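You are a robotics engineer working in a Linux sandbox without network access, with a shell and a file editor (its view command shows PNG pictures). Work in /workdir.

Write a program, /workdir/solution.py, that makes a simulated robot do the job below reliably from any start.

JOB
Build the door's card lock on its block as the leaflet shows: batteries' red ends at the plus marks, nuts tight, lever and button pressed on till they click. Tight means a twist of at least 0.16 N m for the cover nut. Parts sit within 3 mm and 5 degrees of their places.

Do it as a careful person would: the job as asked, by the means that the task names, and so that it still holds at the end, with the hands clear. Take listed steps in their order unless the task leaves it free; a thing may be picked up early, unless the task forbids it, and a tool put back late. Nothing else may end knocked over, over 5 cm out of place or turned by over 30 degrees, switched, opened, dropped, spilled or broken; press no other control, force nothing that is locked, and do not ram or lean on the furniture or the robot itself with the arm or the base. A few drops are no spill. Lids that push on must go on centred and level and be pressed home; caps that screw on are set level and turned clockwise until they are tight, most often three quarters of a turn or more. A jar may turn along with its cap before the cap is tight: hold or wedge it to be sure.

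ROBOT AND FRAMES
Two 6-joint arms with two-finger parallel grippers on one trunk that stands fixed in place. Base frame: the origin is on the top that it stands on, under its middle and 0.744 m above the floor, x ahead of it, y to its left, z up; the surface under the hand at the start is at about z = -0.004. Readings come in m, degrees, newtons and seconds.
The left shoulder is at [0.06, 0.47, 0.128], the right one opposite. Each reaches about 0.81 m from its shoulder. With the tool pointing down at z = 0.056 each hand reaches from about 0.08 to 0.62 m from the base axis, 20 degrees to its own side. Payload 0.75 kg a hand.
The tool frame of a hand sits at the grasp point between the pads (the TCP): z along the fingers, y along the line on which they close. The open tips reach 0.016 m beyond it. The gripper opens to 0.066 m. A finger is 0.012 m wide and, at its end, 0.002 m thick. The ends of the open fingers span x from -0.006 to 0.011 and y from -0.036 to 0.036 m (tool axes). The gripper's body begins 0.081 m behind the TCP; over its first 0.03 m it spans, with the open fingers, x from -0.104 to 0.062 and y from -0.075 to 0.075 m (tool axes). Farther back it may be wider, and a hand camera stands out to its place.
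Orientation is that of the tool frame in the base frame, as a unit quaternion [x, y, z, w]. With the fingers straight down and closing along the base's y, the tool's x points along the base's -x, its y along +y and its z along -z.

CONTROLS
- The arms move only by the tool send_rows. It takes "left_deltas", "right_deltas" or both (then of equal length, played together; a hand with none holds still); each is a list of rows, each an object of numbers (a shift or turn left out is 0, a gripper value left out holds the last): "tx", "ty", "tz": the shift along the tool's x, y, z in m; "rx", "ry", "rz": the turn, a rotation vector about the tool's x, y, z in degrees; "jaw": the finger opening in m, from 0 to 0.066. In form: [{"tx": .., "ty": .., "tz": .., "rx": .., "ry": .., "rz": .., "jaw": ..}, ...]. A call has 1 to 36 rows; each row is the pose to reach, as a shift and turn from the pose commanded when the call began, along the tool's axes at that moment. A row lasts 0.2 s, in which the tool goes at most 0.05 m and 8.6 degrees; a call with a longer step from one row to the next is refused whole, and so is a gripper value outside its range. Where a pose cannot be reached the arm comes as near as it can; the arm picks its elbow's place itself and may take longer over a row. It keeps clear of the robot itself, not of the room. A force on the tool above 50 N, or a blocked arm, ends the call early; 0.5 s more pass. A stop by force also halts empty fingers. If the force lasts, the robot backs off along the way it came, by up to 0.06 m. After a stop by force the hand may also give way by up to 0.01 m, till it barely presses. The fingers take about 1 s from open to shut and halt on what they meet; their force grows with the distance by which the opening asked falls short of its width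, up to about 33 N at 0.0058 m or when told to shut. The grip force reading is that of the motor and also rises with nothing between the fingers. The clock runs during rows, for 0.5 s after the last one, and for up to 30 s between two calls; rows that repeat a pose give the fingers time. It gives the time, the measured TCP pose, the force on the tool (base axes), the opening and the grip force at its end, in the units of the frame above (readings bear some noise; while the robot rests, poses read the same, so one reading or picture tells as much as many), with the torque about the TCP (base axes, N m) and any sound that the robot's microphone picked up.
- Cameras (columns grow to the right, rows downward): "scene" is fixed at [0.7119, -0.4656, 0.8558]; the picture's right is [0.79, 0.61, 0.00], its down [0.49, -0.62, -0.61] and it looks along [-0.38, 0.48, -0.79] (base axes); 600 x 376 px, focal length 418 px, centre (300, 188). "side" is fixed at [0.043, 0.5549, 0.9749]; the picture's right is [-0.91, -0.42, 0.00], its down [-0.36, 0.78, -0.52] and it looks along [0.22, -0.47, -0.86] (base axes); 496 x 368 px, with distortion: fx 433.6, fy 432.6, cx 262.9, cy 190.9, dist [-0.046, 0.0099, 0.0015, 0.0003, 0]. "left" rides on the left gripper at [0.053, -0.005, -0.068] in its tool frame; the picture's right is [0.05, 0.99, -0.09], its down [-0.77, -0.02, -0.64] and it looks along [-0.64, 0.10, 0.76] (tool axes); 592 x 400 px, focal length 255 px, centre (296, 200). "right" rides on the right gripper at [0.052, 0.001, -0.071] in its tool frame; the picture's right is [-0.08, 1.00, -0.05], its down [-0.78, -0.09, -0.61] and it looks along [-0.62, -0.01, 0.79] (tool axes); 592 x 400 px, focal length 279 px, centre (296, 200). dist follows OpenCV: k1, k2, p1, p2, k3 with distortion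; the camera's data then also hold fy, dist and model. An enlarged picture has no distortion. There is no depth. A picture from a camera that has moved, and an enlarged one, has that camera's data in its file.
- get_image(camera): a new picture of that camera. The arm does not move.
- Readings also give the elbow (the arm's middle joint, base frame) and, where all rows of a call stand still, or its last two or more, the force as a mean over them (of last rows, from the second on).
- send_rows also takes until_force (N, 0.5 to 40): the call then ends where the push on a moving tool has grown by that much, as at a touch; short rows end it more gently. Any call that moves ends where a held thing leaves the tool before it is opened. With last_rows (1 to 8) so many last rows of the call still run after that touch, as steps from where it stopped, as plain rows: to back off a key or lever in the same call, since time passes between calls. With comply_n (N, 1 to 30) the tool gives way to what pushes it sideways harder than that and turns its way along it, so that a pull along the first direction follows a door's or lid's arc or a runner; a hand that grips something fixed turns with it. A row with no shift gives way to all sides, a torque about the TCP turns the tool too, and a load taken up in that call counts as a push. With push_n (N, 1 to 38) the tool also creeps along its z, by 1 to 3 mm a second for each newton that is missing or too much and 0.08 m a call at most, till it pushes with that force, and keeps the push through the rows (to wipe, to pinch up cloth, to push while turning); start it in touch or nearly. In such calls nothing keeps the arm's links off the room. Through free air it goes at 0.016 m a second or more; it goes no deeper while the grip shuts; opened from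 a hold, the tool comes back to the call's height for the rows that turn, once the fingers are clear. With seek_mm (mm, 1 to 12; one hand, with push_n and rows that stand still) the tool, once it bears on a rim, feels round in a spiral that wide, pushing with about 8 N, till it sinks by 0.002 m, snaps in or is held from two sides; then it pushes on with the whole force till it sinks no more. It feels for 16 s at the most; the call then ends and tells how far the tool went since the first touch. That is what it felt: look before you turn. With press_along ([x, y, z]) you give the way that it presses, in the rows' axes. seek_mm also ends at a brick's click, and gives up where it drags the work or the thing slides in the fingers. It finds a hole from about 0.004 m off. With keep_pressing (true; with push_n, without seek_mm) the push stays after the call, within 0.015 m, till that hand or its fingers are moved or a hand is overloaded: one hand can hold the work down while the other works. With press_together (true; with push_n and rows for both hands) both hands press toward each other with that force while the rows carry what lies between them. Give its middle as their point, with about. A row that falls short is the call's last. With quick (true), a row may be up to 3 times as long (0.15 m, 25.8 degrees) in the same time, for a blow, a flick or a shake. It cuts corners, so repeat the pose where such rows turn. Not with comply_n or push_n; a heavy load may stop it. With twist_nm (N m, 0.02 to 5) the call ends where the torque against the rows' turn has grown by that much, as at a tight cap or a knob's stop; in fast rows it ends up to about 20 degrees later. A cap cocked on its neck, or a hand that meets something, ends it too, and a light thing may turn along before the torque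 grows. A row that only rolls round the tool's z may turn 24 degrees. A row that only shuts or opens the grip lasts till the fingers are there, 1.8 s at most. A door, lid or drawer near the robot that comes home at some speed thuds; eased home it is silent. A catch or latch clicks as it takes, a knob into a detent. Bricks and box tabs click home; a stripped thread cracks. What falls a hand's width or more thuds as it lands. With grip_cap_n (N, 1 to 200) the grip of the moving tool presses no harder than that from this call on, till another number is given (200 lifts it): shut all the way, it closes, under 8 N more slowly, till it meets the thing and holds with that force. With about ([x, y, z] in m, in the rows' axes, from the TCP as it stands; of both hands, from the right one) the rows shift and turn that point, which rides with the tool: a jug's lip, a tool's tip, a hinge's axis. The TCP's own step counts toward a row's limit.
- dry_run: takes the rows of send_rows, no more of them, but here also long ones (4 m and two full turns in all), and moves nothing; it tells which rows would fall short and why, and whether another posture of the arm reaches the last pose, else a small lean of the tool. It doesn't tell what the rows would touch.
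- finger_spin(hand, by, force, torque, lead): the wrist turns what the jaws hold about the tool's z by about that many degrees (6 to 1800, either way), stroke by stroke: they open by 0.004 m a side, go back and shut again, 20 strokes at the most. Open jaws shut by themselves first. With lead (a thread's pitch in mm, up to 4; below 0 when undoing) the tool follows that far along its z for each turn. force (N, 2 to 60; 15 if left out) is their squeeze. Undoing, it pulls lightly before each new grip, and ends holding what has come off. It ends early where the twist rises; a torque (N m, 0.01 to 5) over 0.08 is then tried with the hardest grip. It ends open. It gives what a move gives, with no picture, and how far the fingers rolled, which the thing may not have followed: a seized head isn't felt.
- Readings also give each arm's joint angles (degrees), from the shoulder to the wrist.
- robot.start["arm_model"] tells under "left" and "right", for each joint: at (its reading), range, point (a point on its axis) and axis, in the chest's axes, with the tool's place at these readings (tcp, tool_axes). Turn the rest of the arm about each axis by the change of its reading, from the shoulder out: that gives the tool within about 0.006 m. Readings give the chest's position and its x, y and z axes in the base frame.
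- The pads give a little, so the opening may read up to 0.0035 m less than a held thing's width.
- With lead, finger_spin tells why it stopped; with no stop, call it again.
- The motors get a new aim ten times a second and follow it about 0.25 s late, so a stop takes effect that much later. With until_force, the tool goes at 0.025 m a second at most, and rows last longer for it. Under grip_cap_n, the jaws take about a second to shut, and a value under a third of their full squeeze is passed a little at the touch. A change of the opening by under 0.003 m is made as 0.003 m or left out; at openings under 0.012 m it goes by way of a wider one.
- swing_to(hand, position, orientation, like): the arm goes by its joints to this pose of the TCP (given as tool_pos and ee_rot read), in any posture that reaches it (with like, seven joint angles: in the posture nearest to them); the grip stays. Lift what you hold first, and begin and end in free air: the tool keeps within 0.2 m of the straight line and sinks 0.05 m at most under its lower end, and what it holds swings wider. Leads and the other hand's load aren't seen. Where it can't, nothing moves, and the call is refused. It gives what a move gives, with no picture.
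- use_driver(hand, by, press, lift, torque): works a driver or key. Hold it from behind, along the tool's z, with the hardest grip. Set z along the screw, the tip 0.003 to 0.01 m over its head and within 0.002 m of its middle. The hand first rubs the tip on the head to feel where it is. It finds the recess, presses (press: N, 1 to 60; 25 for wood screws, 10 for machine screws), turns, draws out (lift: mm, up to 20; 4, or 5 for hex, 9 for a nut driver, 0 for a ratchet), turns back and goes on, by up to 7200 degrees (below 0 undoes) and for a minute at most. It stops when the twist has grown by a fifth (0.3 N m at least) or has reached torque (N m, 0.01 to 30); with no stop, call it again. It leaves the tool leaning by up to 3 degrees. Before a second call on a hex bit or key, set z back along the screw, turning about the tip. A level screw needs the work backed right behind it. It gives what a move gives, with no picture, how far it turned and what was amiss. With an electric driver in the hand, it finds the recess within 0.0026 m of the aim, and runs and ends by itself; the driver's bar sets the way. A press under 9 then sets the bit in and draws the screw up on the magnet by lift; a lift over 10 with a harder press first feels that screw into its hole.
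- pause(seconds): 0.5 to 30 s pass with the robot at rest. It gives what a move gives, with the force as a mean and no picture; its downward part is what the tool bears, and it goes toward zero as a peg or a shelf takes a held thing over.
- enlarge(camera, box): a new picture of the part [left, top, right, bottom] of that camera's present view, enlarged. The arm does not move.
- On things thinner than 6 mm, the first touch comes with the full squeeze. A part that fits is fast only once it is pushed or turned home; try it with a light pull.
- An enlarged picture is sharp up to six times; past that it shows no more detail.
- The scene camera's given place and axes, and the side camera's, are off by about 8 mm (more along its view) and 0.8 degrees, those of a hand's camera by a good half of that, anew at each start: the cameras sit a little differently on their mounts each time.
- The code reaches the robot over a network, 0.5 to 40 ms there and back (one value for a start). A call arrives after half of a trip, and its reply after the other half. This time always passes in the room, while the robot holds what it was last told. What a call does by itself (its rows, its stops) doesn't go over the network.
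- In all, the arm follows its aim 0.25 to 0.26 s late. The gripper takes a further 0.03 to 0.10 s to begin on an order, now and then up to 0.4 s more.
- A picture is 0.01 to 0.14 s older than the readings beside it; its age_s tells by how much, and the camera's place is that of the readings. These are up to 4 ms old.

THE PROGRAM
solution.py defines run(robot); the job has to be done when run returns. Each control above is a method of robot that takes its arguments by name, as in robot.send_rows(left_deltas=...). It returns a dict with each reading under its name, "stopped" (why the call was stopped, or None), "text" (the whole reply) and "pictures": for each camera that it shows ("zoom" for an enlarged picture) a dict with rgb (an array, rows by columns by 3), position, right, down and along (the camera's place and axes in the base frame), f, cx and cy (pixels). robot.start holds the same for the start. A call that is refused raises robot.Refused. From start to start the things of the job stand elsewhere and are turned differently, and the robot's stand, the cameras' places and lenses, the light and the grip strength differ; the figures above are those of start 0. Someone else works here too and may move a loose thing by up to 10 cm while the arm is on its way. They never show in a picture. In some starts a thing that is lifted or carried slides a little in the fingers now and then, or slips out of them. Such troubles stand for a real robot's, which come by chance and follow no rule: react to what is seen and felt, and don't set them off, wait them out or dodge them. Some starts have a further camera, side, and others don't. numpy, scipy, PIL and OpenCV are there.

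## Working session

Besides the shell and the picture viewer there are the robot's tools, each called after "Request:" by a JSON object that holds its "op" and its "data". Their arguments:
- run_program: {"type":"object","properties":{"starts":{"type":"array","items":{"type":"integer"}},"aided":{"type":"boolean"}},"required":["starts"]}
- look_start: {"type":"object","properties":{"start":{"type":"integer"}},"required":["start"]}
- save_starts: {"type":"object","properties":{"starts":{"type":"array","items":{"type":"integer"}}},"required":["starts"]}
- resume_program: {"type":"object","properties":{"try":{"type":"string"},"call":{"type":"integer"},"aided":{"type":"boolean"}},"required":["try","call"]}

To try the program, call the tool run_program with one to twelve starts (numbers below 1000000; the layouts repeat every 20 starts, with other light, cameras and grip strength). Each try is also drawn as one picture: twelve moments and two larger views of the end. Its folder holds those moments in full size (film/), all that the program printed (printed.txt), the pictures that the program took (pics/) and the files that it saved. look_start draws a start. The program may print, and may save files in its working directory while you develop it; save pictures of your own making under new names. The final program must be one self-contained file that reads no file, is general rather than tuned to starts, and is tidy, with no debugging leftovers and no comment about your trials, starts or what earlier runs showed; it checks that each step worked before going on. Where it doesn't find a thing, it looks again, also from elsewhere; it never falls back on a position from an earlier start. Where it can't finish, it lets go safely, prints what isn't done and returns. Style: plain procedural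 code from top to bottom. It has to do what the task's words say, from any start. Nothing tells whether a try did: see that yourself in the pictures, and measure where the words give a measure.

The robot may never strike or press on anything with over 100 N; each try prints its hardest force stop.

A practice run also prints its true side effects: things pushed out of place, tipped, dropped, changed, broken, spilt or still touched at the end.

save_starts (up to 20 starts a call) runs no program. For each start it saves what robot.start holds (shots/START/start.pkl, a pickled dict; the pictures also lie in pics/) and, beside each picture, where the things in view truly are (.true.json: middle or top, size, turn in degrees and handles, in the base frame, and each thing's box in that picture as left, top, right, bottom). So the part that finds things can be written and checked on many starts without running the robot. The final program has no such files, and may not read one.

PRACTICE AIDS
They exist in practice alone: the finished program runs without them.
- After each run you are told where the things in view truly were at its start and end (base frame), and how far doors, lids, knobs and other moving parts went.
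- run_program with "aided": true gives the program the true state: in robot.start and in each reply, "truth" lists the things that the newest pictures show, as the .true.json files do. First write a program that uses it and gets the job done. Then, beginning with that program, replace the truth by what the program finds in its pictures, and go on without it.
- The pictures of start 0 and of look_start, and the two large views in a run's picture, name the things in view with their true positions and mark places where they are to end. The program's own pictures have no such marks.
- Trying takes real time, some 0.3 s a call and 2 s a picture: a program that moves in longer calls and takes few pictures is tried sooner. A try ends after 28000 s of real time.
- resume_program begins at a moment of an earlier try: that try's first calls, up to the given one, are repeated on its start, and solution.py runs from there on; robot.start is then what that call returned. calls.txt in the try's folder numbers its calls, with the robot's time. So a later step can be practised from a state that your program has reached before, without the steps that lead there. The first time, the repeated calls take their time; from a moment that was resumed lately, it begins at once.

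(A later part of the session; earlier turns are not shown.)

```bash
cd /workdir && wc -l src/*.py && cat src/i_work.py
```

```text
    79 src/a_geom.py
   183 src/b_shape.py
   205 src/c_fit.py
   194 src/d_parts.py
   259 src/e_arm.py
    84 src/f_look.py
   267 src/g_plan.py
   294 src/h_find.py
   446 src/i_work.py
    82 src/j_start.py
  2093 total

# ---------------------------------------------------------------- taking and putting parts

def lose(item, pose):
    item['pose'], item['step'], item['last seen'] = None, None, middle_of(item['kind'], pose)


def take_hold(work, item, goal):
    """Grips a part with the hand and hold that suit its goal.  Gives that arm, and where it is to put the part."""
    kind = item['kind']
    for _ in range(4):
        before, plan = item['pose'], plan_move(work, item, goal)
        if plan:
            arm, grip, hold, stop = plan
            take_turn(work, arm)
            arm['jaw'] = approach(arm, before @ hold, grip['width'], obstacles(work, [item]))[1]
            work['holds'].append(before @ hold)
            travel(work, arm, lifted(before @ hold, PICK_RISE))
        else:
            arm = work['arms']['left' if before[1, 3] > 0 else 'right']
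            look_from_elsewhere(work, arm, middle_of(kind, before))
            item['measured'] = 0
        if not measure(work, arm, item):
            lose(item, before)
            raise Trouble(f'the {kind} is not where it was')
        if plan and close_to(before @ hold, item['pose'] @ hold, 10 * MM, 8):
            break
    else:
        raise Trouble(f'no hand can take the {kind} as it lies')
    top = carry(item['pose'], body_of(item)['points'])[:, 2].max() - carry(item['pose'] @ hold, (0, 0, FINGER_TIP))[2]
    glide(arm, lifted(item['pose'] @ hold, top + 8 * MM))
    before = item['pose']
    if not measure(work, arm, item) or np.linalg.norm(gap(before @ hold, item['pose'] @ hold)[:3]) > 4 * MM:
        raise Trouble(f'the {kind} has moved')
    settle(arm, item['pose'] @ hold, 1.0 * MM, 0.006)
    set_jaw(arm, 0, FULL_GRIP if stop is goal or 'weight' in PARTS[kind] else LIGHT_GRIP)
    in_hand, pinch = inverse(tool_at(arm)) @ item['pose'], carry(inverse(hold), grip['at'])
    in_hand = shift(0, -carry(in_hand, grip['at'])[1], 0) @ in_hand
    arm['held'] = {'item': item, 'pose': in_hand, 'pinch': pinch, 'width': grip['width']}
    check_grip(arm)
    return arm, stop


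def lift_off(work, arm):
    """Lifts the part that was just gripped, unless it is caught.  The spindle is first turned square with the hole of its stand."""
    item, careful = arm['held']['item'], 12 * MM
    if np.linalg.norm(carry(inverse(work['board']), item['pose'][:3, 3])[:2] / MM - SPINDLE_STAND) < 12:
        item['pose'] = nearest_turn(item['kind'], frame(work['board'][:3, :3], item['pose'][:3, 3]), item['pose'])
        glide(arm, item['pose'] @ inverse(arm['held']['pose']), free=False)
        careful = 24 * MM
    start, arm['load'] = tool_at(arm), PARTS[item['kind']].get('weight', 0)
    for height, pace in ((careful, 0.005), (PICK_RISE, 0.012)):
        if glide(arm, lifted(start, height), pace, free=height > careful)['stopped'] or arm['force'][2] < -14 - arm['load']:
            glide(arm, start, 0.005, free=False)
            raise Trouble(f"the {item['kind']} is caught")
    measure_held(arm, held_picture(arm))


def check_grip(arm):
    if not -4.5 * MM < arm['opening'] - arm['held']['width'] < 2.5 * MM:
        raise Trouble(f"the {arm['held']['item']['kind']} is not in the fingers as it should be")


def held_picture(arm, also=()):
    """A picture of the part in the fingers, and of some further points."""
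    points = carry(tool_at(arm) @ arm['held']['pose'], body_of(arm['held']['item'])['points'])
    return snap(arm, np.vstack([around(points, 8 * MM), *also]))


def measure_held(arm, picture):
    """Updates the pose of the part in the fingers from a picture.  That it has swung or slid is believed only where that fits clearly better."""
    check_grip(arm)
    held, eye, screens = arm['held'], inverse(arm['mount']), [finger_screen(arm)]
    body, expected = body_of(held['item']), eye @ held['pose']
    closing, pinch = eye[:3, 1], carry(eye, held['pinch']) - expected[:3, 3]
    seen, share, _ = fit([picture], body, expected, screens, 2.2 * MM + 0.02 * body['radius'], stiffness(0.7, 0.5, 0.8, 1.2, closing, pinch))
    for slide, count in ((0.7, 8), (7, 16)):
        other = fit_widely(picture, body, expected, screens, 4 * MM, stiffness(slide, 0.6, 12, 1.5, closing, pinch), count)
        seen, share = other if other[1] > 1.1 * share + 0.02 else (seen, share)
    if share < 0.5 * SURE[held['item']['kind']]:
        raise Trouble(f"the {held['item']['kind']} can't be made out in the fingers")
    held['pose'] = arm['mount'] @ seen


def lock_shape(work):
    """The block with the parts that are on it so far, in the block's frame."""
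    back = inverse(work['block'])
    return joined([(BLOCK, np.eye(4))] + [(body_of(item), back @ item['pose']) for item in work['items'] if item['step']])


def measure_lock(work, arm, picture, spread, loose=None):
    """Trims the arm's reckoning, which may be off by about spread (mm), so that it agrees with a picture of the lock.

    The held part or a loose one may hide some of it.  Says whether the lock was made out."""
    screens, lock, camera = [finger_screen(arm)], lock_shape(work), camera_at(arm)
    if arm['held']:
        screens.append((body_of(arm['held']['item']), inverse(arm['mount']) @ arm['held']['pose'], 1.5 * MM))
    if loose:
        screens.append((body_of(loose), inverse(camera) @ loose['pose'], 1.5 * MM))
    expected, tool = inverse(camera) @ work['block'], inverse(arm['mount'])[:3, 3]
    prior = stiffness(spread, spread, 0.2 * spread, 0.15 * spread, camera[2, :3], tool - expected[:3, 3])
    seen, share, _ = fit([picture], lock, expected, screens, (1 + spread) * MM, prior)
    if spread > 1:
        below = expected @ shift(carry(inverse(expected), tool) * (1, 1, 0))
        turned = [below @ turn(EZ, yaw) @ inverse(below) @ expected for yaw in np.arange(-6, 7, 1.5)]
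        pushed = [fit([picture], lock, pose, screens, 2.5 * MM, prior) for _, pose in search(picture, lock, turned, below, 20 * MM, MM, screens)]
        seen, share, _ = max([(seen, share, 0.07), *((pose, part, 0) for pose, part, _ in pushed)], key=lambda f: f[1] + f[2])
    if share > 0.3:
        arm['trim'] = work['block'] @ inverse(seen) @ inverse(camera) @ arm['trim']
    return share > 0.3


def follow_block(work, arm):
    """Where the trim is too large to be the arm's error, takes it that the block has been pushed."""
    back, here = inverse(arm['trim']), tool_at(arm)[:3, 3]
    push = shift((carry(back, here) - here) * (1, 1, 0) + here) @ turn(EZ, heading(back[:3, 0])) @ shift(-here)
    if np.linalg.norm(carry(push, here) - here) > 3 * MM or abs(heading(push[:3, 0])) > 1:
        work['block'], arm['trim'] = push @ work['block'], push @ arm['trim']
        for item in work['items']:
            if item['step']:
                item['pose'] = push @ item['pose']


def goal_of(work, step):
    """Where a step's part belongs, given how the part that carries it has come to sit."""
    pose = work['block'] @ step['seat']
    for item in work['items']:
        if item['step'] and item['kind'] == step.get('on'):
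            meant = work['block'] @ item['step']['seat']
            pose = nearest_turn(item['kind'], item['pose'], meant) @ inverse(meant) @ pose
    return dict(step, pose=pose)


def let_go(work, arm, height, wait=0):
    """Opens the fingers a little and takes the hand up.  It may first wait just above, so that a part that clings to a pad drops gently."""
    held = arm['held']
    held['item']['pose'], arm['held'], arm['load'] = tool_at(arm) @ held['pose'], None, 0
    set_jaw(arm, held['width'] + RELEASE_GAP)
    start = tool_at(arm)
    glide(arm, lifted(start, (6 if wait else 14) * MM), 0.005, free=False)
    if wait:
        arm['robot'].pause(seconds=wait)
    glide(arm, lifted(start, height), 0.008)


def seat_for_held(work, arm, goal):
    """The pose in which to put down the held part, or None.  The fingers may come a little nearer to things than was planned."""
    held = arm['held']
    return best_seat(work, arm, held['item'], goal, inverse(held['pose']) @ shift(0, 0, -2 * MM), held['width'] - 2 * MM)[1]


def put_down(work, arm, stop):
    """Stands the held part on a free spot."""
    held, seat = arm['held'], seat_for_held(work, arm, stop)
    if seat is None:
        raise Trouble(f"the {held['item']['kind']} can't be put down as it is held")
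    travel(work, arm, lifted(seat @ inverse(held['pose']), stop['hover']))
    with contextlib.suppress(Trouble):
        measure_held(arm, held_picture(arm))
    glide(arm, lifted(seat @ inverse(held['pose']), 6 * MM))
    glide(arm, lifted(seat @ inverse(held['pose']), -1.5 * MM), 0.003, free=False)
    relax(arm)
    let_go(work, arm, PICK_RISE, 4)
    item = held['item']
    item['pose'], item['measured'] = rested(work, item['kind'], seat @ lean(EZ, stop['pose'][:3, 2] @ seat[:3, :3])), 0


def over_seat(arm, seat, height):
    """The tool's pose that has the held part at a height over its seat."""
    pose = arm['held']['pose']
    if PARTS[arm['held']['item']['kind']]['period'] == 0:
        pose = nearest_turn(arm['held']['item']['kind'], pose, inverse(tool_at(arm)) @ seat)
    return seat @ shift(0, 0, height) @ inverse(pose)


def offset_from(arm, seat):
    """Where the held part's foot is in its seat's frame."""
    return (inverse(seat) @ tool_at(arm) @ arm['held']['pose'])[:3, 3]


def look_at_seat(work, arm, seat, spread):
    picture = held_picture(arm, [around(seat[:3, 3], 35 * MM)])
    measure_held(arm, picture)
    return measure_lock(work, arm, picture, spread)


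def come_over(work, arm, goal, seat):
    """Takes the held part over its seat, with the arm's reckoning trimmed there or, if the part hides the lock, beside it."""
    for aside in (0, 50, 80)[goal.get('first_view', 0):]:
        travel(work, arm, shift(goal['hover'] * EZ - aside * MM * work['block'][:3, 1]) @ seat @ inverse(arm['held']['pose']))
        if look_at_seat(work, arm, seat, 3):
            if aside:
                glide(arm, over_seat(arm, seat, goal['hover']))
            return
    raise Trouble("the lock can't be made out")


def enter(work, arm, seat, entry, above, bite, play):
    """Lines the held part up by eye from above the height at which it meets a pin or hole, and lowers it past that height.

    Where it sits up, it is tried again, and then a little to each side."""
    closing = tool_at(arm)[:3, 1]
    for along, across in ((0, 0), (0, 0), (1, 0), (-1, 0), (0, 1), (0, -1), (2, 0), (-2, 0)):
        aim = shift(play * (along * np.cross(closing, EZ) + across * closing)) @ seat
        glide(arm, over_seat(arm, aim, entry + above))
        look_at_seat(work, arm, seat, 0.6)
        for height in (0.6 * above, 0.3 * above):
            glide(arm, over_seat(arm, aim, entry + height), 0.004)
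        glide(arm, over_seat(arm, aim, entry - bite - 3.5 * MM), 0.003, free=False)
        check_grip(arm)
        if offset_from(arm, seat)[2] < entry - bite:
            return
    raise Trouble(f"the {arm['held']['item']['kind']} won't go into its place")


def insert(work, arm, goal):
    """Brings the held part over its place and lowers it till it sits.  Gives the pose that it is to have."""
    held, leaning, play, arm['clicked'] = arm['held'], seat_for_held(work, arm, goal), goal.get('play', 0.9 * MM), False
    if leaning is None:
        raise Trouble(f"the {goal['kind']} can't be put in as it is held")
    seat = squared(goal['kind'], leaning)
    held['pose'] = held['pose'] @ inverse(leaning) @ seat
    come_over(work, arm, goal, seat)
    enter(work, arm, seat, goal['entry'], 8 * MM, goal.get('bite', 3.5 * MM), play)
    if 'then' in goal:
        enter(work, arm, seat, goal['then'], 4 * MM, 9 * MM, play)
    if goal['forces']:
        home = over_seat(arm, seat, max(work['block'][2, 3] + goal.get('lowest', -1) - tip_height(over_seat(arm, seat, 0)), 0))
        if gap(home, tool_at(arm))[2] > 0 or 'lowest' not in goal:
            glide(arm, home, 0.006, free=False)
            bear_down(arm, home, goal['forces'], -10 * MM if goal.get('clicks') else 1.2 * MM)
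    return seat


def bear_down(arm, goal, forces, within):
    """Presses harder and harder, till something clicks or the tool is within so much of a pose's height, and eases off."""
    def push(force):
        return press(arm, shift(0, 0, min(gap(goal, tool_at(arm))[2], 0)) @ goal, force + arm['load'])['stopped']

    for force in forces:
        if push(force) or arm['clicked'] or np.linalg.norm(arm['force']) > 39 or gap(goal, tool_at(arm))[2] < within:
            break
    if arm['clicked']:
        send(arm, [{'tz': 0}] * 15)
        push(4)
    else:
        relax(arm)


def tamp(work, arm, item, within):
    """Presses a part that is on the lock home with the nearly shut fingertips."""
    top, options = PARTS[item['kind']]['top'], []
    things = obstacles(work, [other for other in work['items'] if other['kind'] in (item['kind'], 'holder')])
    spot = np.r_[carry(item['pose'], top['at'])[:2], carry(work['block'] @ item['step']['seat'], top['at'])[2]]
    for yaw in top['yaws']:
        for tilt in range(-24, 25, 8):
            goal = shift(spot) @ turn(EZ, heading(item['pose'][:3, 0]) + yaw) @ turn(EY, tilt) @ DOWN
            goal = goal @ shift(5 * MM * np.sign(tilt) - PAD_MIDDLE, 0, -FINGER_TIP)
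            effort = strain(arm, goal, 35 * MM) + np.abs(joints_for(arm, goal) - arm['q']).max() / 200
            options.append((effort, functools.partial(squeeze, arm, goal, 3 * MM, things), goal))
    goal = cheapest(options)[1]
    if goal is None:
        raise Trouble(f"the {item['kind']} can't be pressed")
    set_jaw(arm, 3 * MM)
    travel(work, arm, shift(0, 0, 25 * MM) @ goal)
    measure_lock(work, arm, snap(arm, around(item['pose'][:3, 3], 60 * MM)), 2)
    settle(arm, shift(0, 0, 12 * MM) @ goal, 1.2 * MM)
    glide(arm, shift(0, 0, 1 * MM) @ goal, 0.004, free=False)
    bear_down(arm, goal, (8, 16, 23, 29, 34, 38), within)
    glide(arm, shift(0, 0, 12 * MM) @ goal, 0.005, free=False)
    arm['jaw'] = OPEN
    glide(arm, lifted(goal, 35 * MM))


def stroke(arm, centre, free_run, twist, running):
    """Grips a nut and turns it about its axis, as far as the wrist goes or till it is tight.  Gives the most twist that it took.

    The steps shorten as the degrees of free run are used up and as the twist grows.  running collects the readings while it runs easily."""
    set_jaw(arm, 0)
    start, end = shift(-centre) @ tool_at(arm), 161 - arm['sense'] * arm['q'][5]
    turned, most = 0, 0
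    while turned < end - 2 and most < TWIST_AIM and arm['opening'] > 15 * MM:
        by = np.clip((free_run - turned) / 9, 18, 165) if twist < 0.06 else max((TWIST_AIM - twist) / 0.016, 3)
        angles = ramp(turned, min(turned + by, end), 7)
        poses = [shift(centre - EZ * NUT_PITCH * a / 360) @ turn(EZ, -a) @ start for a in angles]
        if follow(arm, [joints_for(arm, pose) for pose in poses], free=False)['stopped']:
            break
        turned, twist = angles[-1], twist_on(arm, 0) - np.median(running)
        if twist > 0.06:
            twist = twist_on(arm, 3) - np.median(running)
        if twist > 0.08:
            most, end = max(most, twist), min(end, turned + 22)
        else:
            running.append(twist_on(arm, 0))
    return most


def reach_back(work, arm, item):
    """Opens the fingers from a nut, winds the wrist back and sets them round the nut where it is now seen."""
    grip = PARTS['nut']['grips'][0]
    set_jaw(arm, grip['width'] + 18 * MM)
    if arm['lost']:
        regain_track(arm)
    roll(arm, -165 - arm['sense'] * arm['q'][5])
    camera = camera_at(arm)
    picture = snap(arm, around(middle_of('nut', item['pose']), 25 * MM))
    seen, share, _ = max((fit([picture], body_of(item), inverse(camera) @ item['pose'] @ turn(EZ, by), [finger_screen(arm)], 3 * MM,
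                              stiffness(3, 1, 10, 0.3, camera[2, :3])) for by in (0, *PARTS['nut']['twins'])), key=lambda f: f[1])
    if share < 0.35:
        raise Trouble('the nut is not on its stud')
    item['pose'] = frame(item['pose'][:3, :3], (camera @ seen)[:3, 3])
    hold = hold_pose(grip, heading(-tool_at(arm)[:3, 0]), 0)
    settle(arm, shift(item['pose'][:3, 3] + 1 * MM * EZ) @ hold, 1.0 * MM)
    relax(arm)


def try_thread(arm):
    """Makes sure by a light pull that the held nut has caught its thread."""
    low, arm['load'] = tool_at(arm), 0
    press(arm, low, -5)
    if gap(low, tool_at(arm))[2] > 2.5 * MM:
        raise Trouble('the nut has not caught its thread')
    arm['held'] = None
    relax(arm)


def tighten(work, arm, seat):
    """Screws the held nut down its stud till it is tight, at first under a light push, and takes the hand off it."""
    item, running, twists = arm['held']['item'], [0.04, 0.05], [0]
    pose, arm['load'] = seat @ shift(offset_from(arm, seat)), -3
    for _ in range(15):
        height = pose[2, 3] - seat[2, 3]
        twists.append(stroke(arm, pose[:3, 3], height / NUT_PITCH * 360, twists[-1], running))
        if arm['held']:
            pose = seat @ shift(offset_from(arm, seat))
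            try_thread(arm)
        else:
            pose = shift(0, 0, -np.clip(height, 0, 0.8 * NUT_PITCH)) @ pose
        item['pose'] = pose
        if twists[-1] >= TWIST_AIM or sum(twist > TWIST_LEAST for twist in twists) == 3:
            set_jaw(arm, OPEN)
            glide(arm, lifted(tool_at(arm), 40 * MM), 0.008, free=False)
            return
        reach_back(work, arm, item)
        pose = item['pose']
    raise Trouble("the nut won't get tight")


def measure_seated(work, arm, item, seat, droops):
    """Looks at a part that was put into the lock at a seat (block frame).  Gives a score for the sighting, and its pose in that frame."""
    body = body_of(item)
    picture = snap(arm, around(carry(work['block'] @ seat, body['points']), 25 * MM))
    item['pose'] = work['block'] @ seat
    measure_lock(work, arm, picture, 1.5, item)
    follow_block(work, arm)
    camera, seat = camera_at(arm), work['block'] @ seat
    screens, eye, up = screens_for(work, arm, seat[:3, 3], [item]), inverse(camera), camera[2, :3]
    home = fit([picture], body, eye @ seat, screens, 2 * MM, stiffness(0.6, 0.4, 4, 0.7, up))[:2]
    amiss = [shift(0, 0, z * MM) for z in (2, 6, 10)] + [turn(EX, by) for by in droops]
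    other = max((fit_widely(picture, body, eye @ seat @ off, screens, 2 * MM, stiffness(1.2, 3, 6, 4, up)) for off in amiss), key=lambda f: f[1])
    seen = other[0] if other[1] > 1.12 * home[1] + 0.03 else home[0]
    return likeness(picture, item['kind'], seen, screens), squared(item['kind'], inverse(work['block']) @ camera @ seen)


def check_seated(work, arm, item, step, seat):
    """Books a part as fitted if it is seen to sit at a seat (block frame), at the latest from another side.  Gives how high over that it is."""
    kind, item['step'], best = item['kind'], None, (0, seat)
    slack = 2.5 if 'top' in PARTS[kind] else 1
    for again in (False, True):
        if again:
            look_from_elsewhere(work, arm, middle_of(kind, work['block'] @ seat))
        score, pose = measure_seated(work, arm, item, seat, step.get('droops', ()))
        off = gap(seat, nearest_turn(kind, pose, seat))
        sits = np.linalg.norm(off[:3] / (1, 1, slack)) < 2.6 * MM * slack ** 0.5 and np.linalg.norm(off[3:]) < np.radians(4.5 * slack)
        if sits and score > max(0.5 * SURE[kind], 0.6 * best[0]):
            item['pose'], item['step'] = work['block'] @ shift(0, 0, -off[2]) @ pose, step
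            return off[2] + np.linalg.norm(off[3:5]) * 10 * MM
        best = max(best, (score, pose), key=lambda sighting: sighting[0])
    item['measured'], item['pose'] = best[0], work['block'] @ best[1]
    if item['measured'] < 0.5 * SURE[kind]:
        lose(item, item['pose'])
    raise Trouble(f'the {kind} does not sit as it should')


def next_part(work, step, goal):
    """The part to use for a step: the one that it was begun with, or else the handiest loose one, from the right.  Lost ones are sought."""
    items = [item for item in work['items'] if item['kind'] == step['kind'] and (item['step'] is None or item['step'] is step)]
    lost = next((item for item in items if item['pose'] is None), None)
    if lost:
        find_parts(work, lost['last seen'])
    items = [item for item in items if item['pose'] is not None]
    if not items:
        raise Trouble(f"no {step['kind']} was found")
    return min(items, key=lambda item: (np.linalg.norm(gap(item['pose'], goal['pose'])[:3]) > 40 * MM,
                                        best_move(work, item, item['pose'], goal)[0] > 9, item['pose'][1, 3]))


def bring(work, item, goal):
    """Takes a part to its goal, by way of free spots if need be, and keeps hold of it.  Gives the arm and the part's due pose."""
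    for _ in range(5):
        arm, stop = take_hold(work, item, goal)
        if item['kind'] == 'nut' and np.linalg.norm(item['pose'][:3, 3] - goal['pose'][:3, 3]) < 7 * MM:
            return arm, goal['pose']
        lift_off(work, arm)
        if stop is goal:
            return arm, insert(work, arm, goal)
        put_down(work, arm, stop)
    raise Trouble(f"the {item['kind']} can't be brought to its place")


def do_step(work, step):
    """Fits one part, and makes sure that it sits."""
    goal = goal_of(work, step)
    item = next_part(work, step, goal)
    item['step'] = None
    arm, seat = bring(work, item, goal)
    if step['kind'] == 'nut':
        tighten(work, arm, seat)
    else:
        let_go(work, arm, max(goal['hover'], 40 * MM))
    seat = inverse(work['block']) @ seat
    for presses in range(4):
        height = check_seated(work, arm, item, step, seat)
        if arm['clicked'] if step.get('clicks') else step['kind'] != 'battery' or presses and height < 1.8 * MM:
            return
        tamp(work, arm, item, -5 * MM if step.get('clicks') or presses else 0.5 * MM)
    raise Trouble(f"the {item['kind']} won't go home")


def clear_hand(work, arm):
    """After trouble, stands what the hand still holds on a free spot and takes the hand up."""
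    held = arm['held']
    if held:
        set_jaw(arm, 0)
    if held and arm['opening'] > 4 * MM and (tool_at(arm) @ held['pose'])[2, 3] > held['item']['pose'][2, 3] + 6 * MM:
        rise(arm, 45 * MM)
        for spot in free_spots(work, held['item']) + [held['item']['pose']]:
            stop = {'pose': spot, 'hover': 30 * MM}
            if seat_for_held(work, arm, stop) is not None:
                return put_down(work, arm, stop)
    if held:
        lose(held['item'], tool_at(arm) @ held['pose'])
        arm['held'], arm['load'] = None, 0
    if tool_at(arm)[2, 3] < work['block'][2, 3] + 0.09:
        set_jaw(arm, arm['opening'] + (10 * MM if arm['jaw'] < arm['opening'] - 2 * MM else 0))
        rise(arm, 45 * MM)
```

```bash
cd /workdir && cat src/j_start.py src/e_arm.py
```

```text
# ---------------------------------------------------------------- getting to know the arms and the block

def study_block(work, arm):
    """Looks at the block from several sides, to find it and the errors in this arm's readings."""
    side, count = arm['side'], 0
    for x, yaw, tilt, roll, far in ((60, -10, -10, 0, 0.29), (60, -70, -20, 0, 0.26), (100, -120, -5, 10, 0.24), (80, -30, -30, -15, 0.24),
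                                    (90, 30, 0, -15, 0.24), (70, -40, 0, -20, 0.21), (110, 150, 25, 0, 0.22), (110, -170, 20, 15, 0.22)):
        q = joints_for(arm, view_pose(arm, carry(work['block'], (-side * x * MM, 0, 0)), yaw * side, tilt, roll * side, far))
        if joint_room(q) < 0:
            continue
        follow(arm, sweep(arm, arm['q'], q))
        known = bool(work['views'])
        seen, share, _ = find_block(arm, snap(arm), work['block'], 0.04 if known else 0.13, range(-8, 9, 2) if known else range(-21, 22, 3))
        if share > 0.42:
            if not known:
                pose = camera_at(arm) @ seen
                work['block'] = shift(pose[:3, 3]) @ turn(EZ, heading(pose[:3, 0]))
            work['views'].append((arm, arm['q'], seen))
            calibrate_arms(work)
            count += 1
    arm['parked'] = False
    if count < 2:
        raise Trouble('the block was not found')


def get_ready(work):
    """Finds each hand camera's true place, the errors of the arms and the block."""
    for arm in work['arms'].values():
        follow(arm, sweep(arm, arm['q'], joints_for(arm, parking_pose(arm))))
        find_mount(arm)
    for arm in work['arms'].values():
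        study_block(work, arm)
        work['board'] = work['block']
        park(work, arm)


# ---------------------------------------------------------------- the job

ATTEMPTS = 8


def clear_hands(work):
    for arm in work['arms'].values():
        for _ in range(3):
            with contextlib.suppress(Trouble):
                clear_hand(work, arm)
                break


def see_through(work, step):
    """Does a step, beginning it afresh after each trouble, and then rather with another hold."""
    for attempts_left in range(ATTEMPTS, 0, -1):
        work['holds'] = []
        try:
            return do_step(work, step)
        except Trouble as trouble:
            if attempts_left == 1:
                raise
            print(f'Once more: {trouble}.')
            work['failed holds'] += work['holds'][-1:]
            clear_hands(work)


def run(robot):
    about = shift(0.4, 0.03, 0.052) @ turn(EZ, -90)
    work = {'arms': {name: new_arm(robot, name) for name in ('left', 'right')}, 'views': [], 'failed holds': [], 'block': about, 'board': about,
            'items': [{'kind': step['kind'], 'pose': None, 'step': None, 'measured': 0, 'last seen': None} for step in STEPS]}
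    to_do = list(STEPS)
    try:
        get_ready(work)
        find_parts(work)
        while to_do:
            see_through(work, to_do[0])
            to_do.pop(0)
        print('The lock is built.')
    except Trouble as trouble:
        print(f"Stopped because {trouble}.  Not fitted: {', '.join(step['kind'] for step in to_do)}.")
        clear_hands(work)
    for arm in work['arms'].values():
        with contextlib.suppress(Trouble):
            park(work, arm)

# ---------------------------------------------------------------- the arms

UPPER_ARM, FOREARM, HAND_LENGTH, ELBOW_SET = np.hypot(0.06, 0.3), 0.3, 0.1997, np.degrees(np.arctan2(0.06, 0.3))
JOINT_LOW, JOINT_HIGH = np.array([-170, -100, 8, -170, 8, -171]), np.array([170, 67, 174, 170, 122, 171])
LEAST_REVERSAL = np.array([0.04, 0.15, 0.15, 0.12, 0.12, 0.2])
JOINT_STIFFNESS = np.array([3.4, 3.5, 3.5, 1.4, 2.0, 1.0])  # N m per degree
DOWN = turn(EY, 180)
OPEN, FULL_GRIP, LIGHT_GRIP = 0.066, 200, 12


class Trouble(Exception):
    """A step went wrong in a way that calls for a fresh look and another attempt."""


def spin(axis, degrees):
    c, s = np.cos(np.radians(degrees)), np.sin(np.radians(degrees))
    return np.array([[c, -s, 0], [s, c, 0], [0, 0, 1]] if axis == 'z' else [[c, 0, s], [0, 1, 0], [-s, 0, c]])


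def forward(arm, q):
    """The tool's pose that the robot reckons from six joint angles."""
    waist = spin('z', arm['sense'] * q[0])
    forearm = waist @ spin('y', q[1] + q[2])
    tool = forearm @ spin('z', arm['sense'] * q[3]) @ spin('y', q[4]) @ spin('z', arm['sense'] * q[5])
    upper = waist @ spin('y', q[1] + ELBOW_SET)
    return frame(tool, arm['shoulder'] + upper[:, 2] * UPPER_ARM + forearm[:, 2] * FOREARM + tool[:, 2] * HAND_LENGTH)


def backward(arm, T):
    """The joint angles for a reckoned pose, elbow up; beyond reach, those of the stretched arm."""
    wrist = T[:3, 3] - T[:3, 2] * HAND_LENGTH - arm['shoulder']
    far, waist = np.linalg.norm(wrist), heading(wrist)
    line_of_sight = np.degrees(np.arccos(wrist[2] / far))
    upper, lower = (np.degrees(np.arccos(np.clip((a * a + far * far - b * b) / (2 * a * far), -1, 1)))
                    for a, b in ((UPPER_ARM, FOREARM), (FOREARM, UPPER_ARM)))
    rest = (spin('z', waist) @ spin('y', line_of_sight + lower)).T @ T[:3, :3]
    return np.array([arm['sense'] * waist, line_of_sight - upper - ELBOW_SET, upper + lower + ELBOW_SET,
                     arm['sense'] * heading(rest[:2, 2]), np.degrees(np.arccos(np.clip(rest[2, 2], -1, 1))),
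                     arm['sense'] * heading((-rest[2, 0], rest[2, 1]))])


def tool_at(arm, q=None):
    """Where the tool truly is at these joint readings (by default the present ones)."""
    return arm['trim'] @ shift(arm['base']) @ forward(arm, (arm['q'] if q is None else q) + arm['offsets'])


def joints_for(arm, T):
    return backward(arm, shift(-arm['base']) @ inverse(arm['trim']) @ T) - arm['offsets']


def joint_room(q):
    """How many degrees the joints are from their limits; a nearly stretched elbow counts as one."""
    return min((q - JOINT_LOW).min(), (JOINT_HIGH - q).min(), q[2] - 32)


def give(arm, q, force):
    """By how many degrees each joint gives way to a downward force on the tool."""
    heights = np.array([forward(arm, q + 0.1 * step)[2, 3] for step in np.eye(6)])
    return -force * (heights - forward(arm, q)[2, 3]) / np.radians(0.1) / JOINT_STIFFNESS


def softness(arm, q):
    """By how many degrees each joint sags under the arm and its load, and by how many its friction holds it back."""
    forearm = np.sin(np.radians(q[1] + q[2]))
    tool = forward(arm, q * (0, 1, 1, 1, 1, 1))[0, 2]
    elbow_load = FOREARM * forearm + 0.08 * tool
    shoulder_load = elbow_load + 1.3 * UPPER_ARM * np.sin(np.radians(q[1] + ELBOW_SET))
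    sag = np.array([0, 2.1 * shoulder_load, 1.4 * elbow_load, 0, 0, 0]) + (give(arm, q, arm['load']) if arm['load'] else 0)
    return sag, np.array([0.12, 0.1 + 0.55 * abs(sag[1]), 0.42, 0.15, 0.25, 0.15])


def new_arm(robot, name):
    start, picture = robot.start, robot.start['pictures'][name]
    side = 1 if name == 'left' else -1
    arm = {'robot': robot, 'name': name, 'side': side, 'sense': -side, 'shoulder': np.array([0.06, 0.47 * side, 0.128]),
           'offsets': np.zeros(6), 'base': np.zeros(3), 'trim': np.eye(4), 'held': None, 'load': 0, 'clicked': False, 'jaw': OPEN, 'barred': {},
           'lens': {key: picture[key] for key in ('f', 'cx', 'cy')}, 'size': np.array(picture['rgb'].shape[1::-1]),
           'lag': np.zeros((6, 2)), 'doubt': np.tile(np.diag([0.3, 0.1]) ** 2, (6, 1, 1)), 'way': np.zeros(6)}
    read(arm, start)
    axes = Rotation.from_matrix(np.column_stack([picture['right'], picture['down'], picture['along']])).as_matrix()
    arm['mount'] = inverse(forward(arm, arm['q'])) @ frame(axes, picture['position'])
    lose_track(arm)
    return arm


def read(arm, reply):
    name = arm['name']
    rough = forward(arm, np.delete(reply[name + '_joint angles'], 2))
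    arm['q'] = backward(arm, frame(rough[:3, :3], reply[name + '_tool_pos']))
    arm['opening'], arm['force'], arm['torque'] = reply[name + '_opening'], np.array(reply[name + '_force']), reply[name + '_wrist_torque']
    for sound in re.findall('snap|click|pop', ' '.join(re.findall('heard:.*', reply['text']))):
        arm['clicked'] = sound != 'pop'
    return reply


def aim_for(arm, q, way):
    """The command that brings the joints to q when they come to it in these directions."""
    sag, friction = softness(arm, q)
    return q - sag - arm['lag'][:, 0] + way * (friction + arm['lag'][:, 1])


def lose_track(arm):
    """After the robot has changed its own command, reckons that command from the readings."""
    arm['command'] = aim_for(arm, arm['q'], arm['way'])
    arm['lost'] = True


def regain_track(arm):
    """In free air, gives the robot its command afresh, so that rows count from a known pose again."""
    arm['way'] = np.zeros(6)
    arm['command'] = aim_for(arm, arm['q'], arm['way'])
    pose = forward(arm, arm['command'])
    try:
        read(arm, arm['robot'].swing_to(hand=arm['name'], position=pose[:3, 3].tolist(), like=np.insert(arm['q'], 2, 0).tolist(),
                                        orientation=Rotation.from_matrix(pose[:3, :3]).as_quat().tolist()))
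        arm['lost'] = False
    except arm['robot'].Refused:
        arm['doubt'][:, 0, 0] += 0.3 ** 2


def learn_lag(arm, travel):
    """Updates each moved joint's sag and friction from where it came to rest (a small Kalman filter)."""
    surprise = aim_for(arm, arm['q'], arm['way']) - arm['command']
    for j in np.flatnonzero(travel > 0):
        doubt, seen = arm['doubt'][j], np.array([1, -arm['way'][j]])
        doubt += np.diag([0.03, 0.01]) ** 2 * (1 + min(np.linalg.norm(travel), 60) / 3)
        gain = doubt @ seen / (seen @ doubt @ seen + 0.06 ** 2)
        arm['lag'][j] += gain * surprise[j]
        doubt -= np.outer(gain, seen @ doubt)


def rows_between(start, poses):
    """Rows, as send_rows takes them, from a commanded pose to further ones."""
    steps = [gap(np.eye(4), inverse(start) @ T) for T in poses]
    return [dict(zip(('tx', 'ty', 'tz', 'rx', 'ry', 'rz'), map(float, np.r_[s[:3], np.degrees(s[3:])]))) for s in steps]


def ask(arm, control, **options):
    try:
        return getattr(arm['robot'], control)(**options)
    except arm['robot'].Refused as refusal:
        raise Trouble(f'the robot refused a call ({refusal})')


def send(arm, rows, **options):
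    """Sends rows.  One that falls short counts as a stop."""
    reply = read(arm, ask(arm, 'send_rows', **{arm['name'] + '_deltas': rows}, **options))
    return dict(reply, stopped=reply['stopped'] or 'out of reach') if 'out of reach' in reply['text'] else reply


def drive(arm, aims, **options):
    """Sends joint commands, a row each.  Gives the last reply."""
    for first in range(0, len(aims), 36):
        some = aims[first:first + 36]
        rows = rows_between(forward(arm, arm['command']), [forward(arm, aim) for aim in some])
        reply = send(arm, [dict(row, jaw=arm['jaw']) for row in rows], **options)
        arm['command'] = some[-1]
        if reply['stopped']:
            lose_track(arm)
            if arm['held'] and 'left the tool' in reply['stopped']:
                raise Trouble(f"the {arm['held']['item']['kind']} slipped out of the fingers")
            break
    return reply


def ramp(start, end, pace=0.7):
    return list(np.linspace(start, end, 2 + int(np.abs(end - start).max() / pace))[1:])


def follow(arm, path, free=True, **options):
    """Takes the joints through a list of readings, a row each, making up for their sag and friction.

    free says that nothing is touched on the way."""
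    q, command, aims = arm['q'], arm['command'], []
    travel = np.abs(np.array(path) - q).max(0)
    stirred = travel > np.where((path[-1] - q) * arm['way'] < 0, LEAST_REVERSAL, 0.04)
    for goal in path:
        arm['way'] = np.where(stirred & (np.abs(goal - q) > 1e-3), np.sign(goal - q), arm['way'])
        aims = aims or ramp(command, np.where(stirred, aim_for(arm, q, arm['way']), command))
        aims.append(np.where(stirred, aim_for(arm, goal, arm['way']), command))
        q = goal
    reply = drive(arm, aims + aims[-1:], **options)
    if free and not reply['stopped']:
        learn_lag(arm, travel * stirred)
    return reply


def press(arm, goal, force):
    """Aims for a pose, and so far beyond it with each joint that the tool bears straight down with about this force."""
    q = joints_for(arm, goal)
    beyond = give(arm, q, force)
    arm['way'] = np.sign(np.round(q + beyond - arm['q'], 1))
    aim = aim_for(arm, q, arm['way']) + beyond
    return drive(arm, ramp(arm['command'], aim, 0.5) + [aim] * 2)


def relax(arm):
    """Takes all push off the tool, leaving it where it is."""
    arm['way'] = np.zeros(6)
    return drive(arm, ramp(arm['command'], aim_for(arm, arm['q'], arm['way']), 1.0))


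def eased(count):
    """Shares of a way, one for each row, that start and end gently."""
    steps = np.minimum(np.minimum(np.arange(count) + 1, 0.6 * np.arange(count, 0, -1)), 2)
    return np.cumsum(steps) / steps.sum()


def straight(arm, goal, pace=0.012):
    """Joint readings along the straight line to a pose, at about pace metres a row."""
    start = tool_at(arm)
    step = gap(start, goal)
    count = int(max(np.linalg.norm(step[:3]) / pace, np.degrees(np.linalg.norm(step[3:])) / 4) * 1.2) + 2
    path = [joints_for(arm, nudge(start, step * share)) for share in eased(count)]
    if min(map(joint_room, path)) < min(joint_room(arm['q']), 0) - 3 or np.abs(np.diff([arm['q'], *path], axis=0)).max() > 25:
        raise Trouble('a pose is out of reach')
    return path


def sweep(arm, start, goal):
    """Joint readings evenly from one posture to another."""
    poses = [forward(arm, start + (goal - start) * share) for share in np.linspace(0, 1, 7)]
    steps = np.array([gap(a, b) for a, b in zip(poses, poses[1:])])
    rows = 6 * max(np.linalg.norm(steps[:, :3], axis=1).max() / 0.03, np.degrees(np.linalg.norm(steps[:, 3:], axis=1).max()) / 6.5)
    return [start + (goal - start) * share for share in eased(int(rows) + 3)]


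def glide(arm, goal, pace=0.012, free=True):
    return follow(arm, straight(arm, goal, pace), free)


def settle(arm, goal, within, pace=0.008):
    """Glides to a pose through free air, and again while the tool is farther from it than within (m)."""
    for _ in range(4):
        if glide(arm, goal, pace)['stopped']:
            raise Trouble('the hand met something')
        if np.linalg.norm(gap(tool_at(arm), goal)[:3] * (1, 1, 0.7)) < within:
            return


def set_jaw(arm, opening, force=FULL_GRIP):
    arm['jaw'] = float(np.clip(opening, 0, OPEN))
    return send(arm, [{'jaw': arm['jaw']}] * 2, grip_cap_n=force)


def roll(arm, by):
    """Turns the wrist alone, clockwise as seen from behind."""
    reply = send(arm, [{'rz': float(a)} for a in ramp(0, by, 22)])
    arm['command'] = arm['command'] + (0, 0, 0, 0, 0, arm['sense'] * by)
    arm['way'][5] = arm['sense'] * np.sign(by)
    if reply['stopped']:
        lose_track(arm)


def twist_on(arm, count):
    """The twist against a clockwise roll (N m), as a mean of the last reading and so many more."""
    torques = [arm['torque']] + [send(arm, [{'rz': 0}])[arm['name'] + '_wrist_torque'] for _ in range(count)]
    return -np.mean(torques, axis=0) @ forward(arm, arm['q'])[:3, 2]
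```

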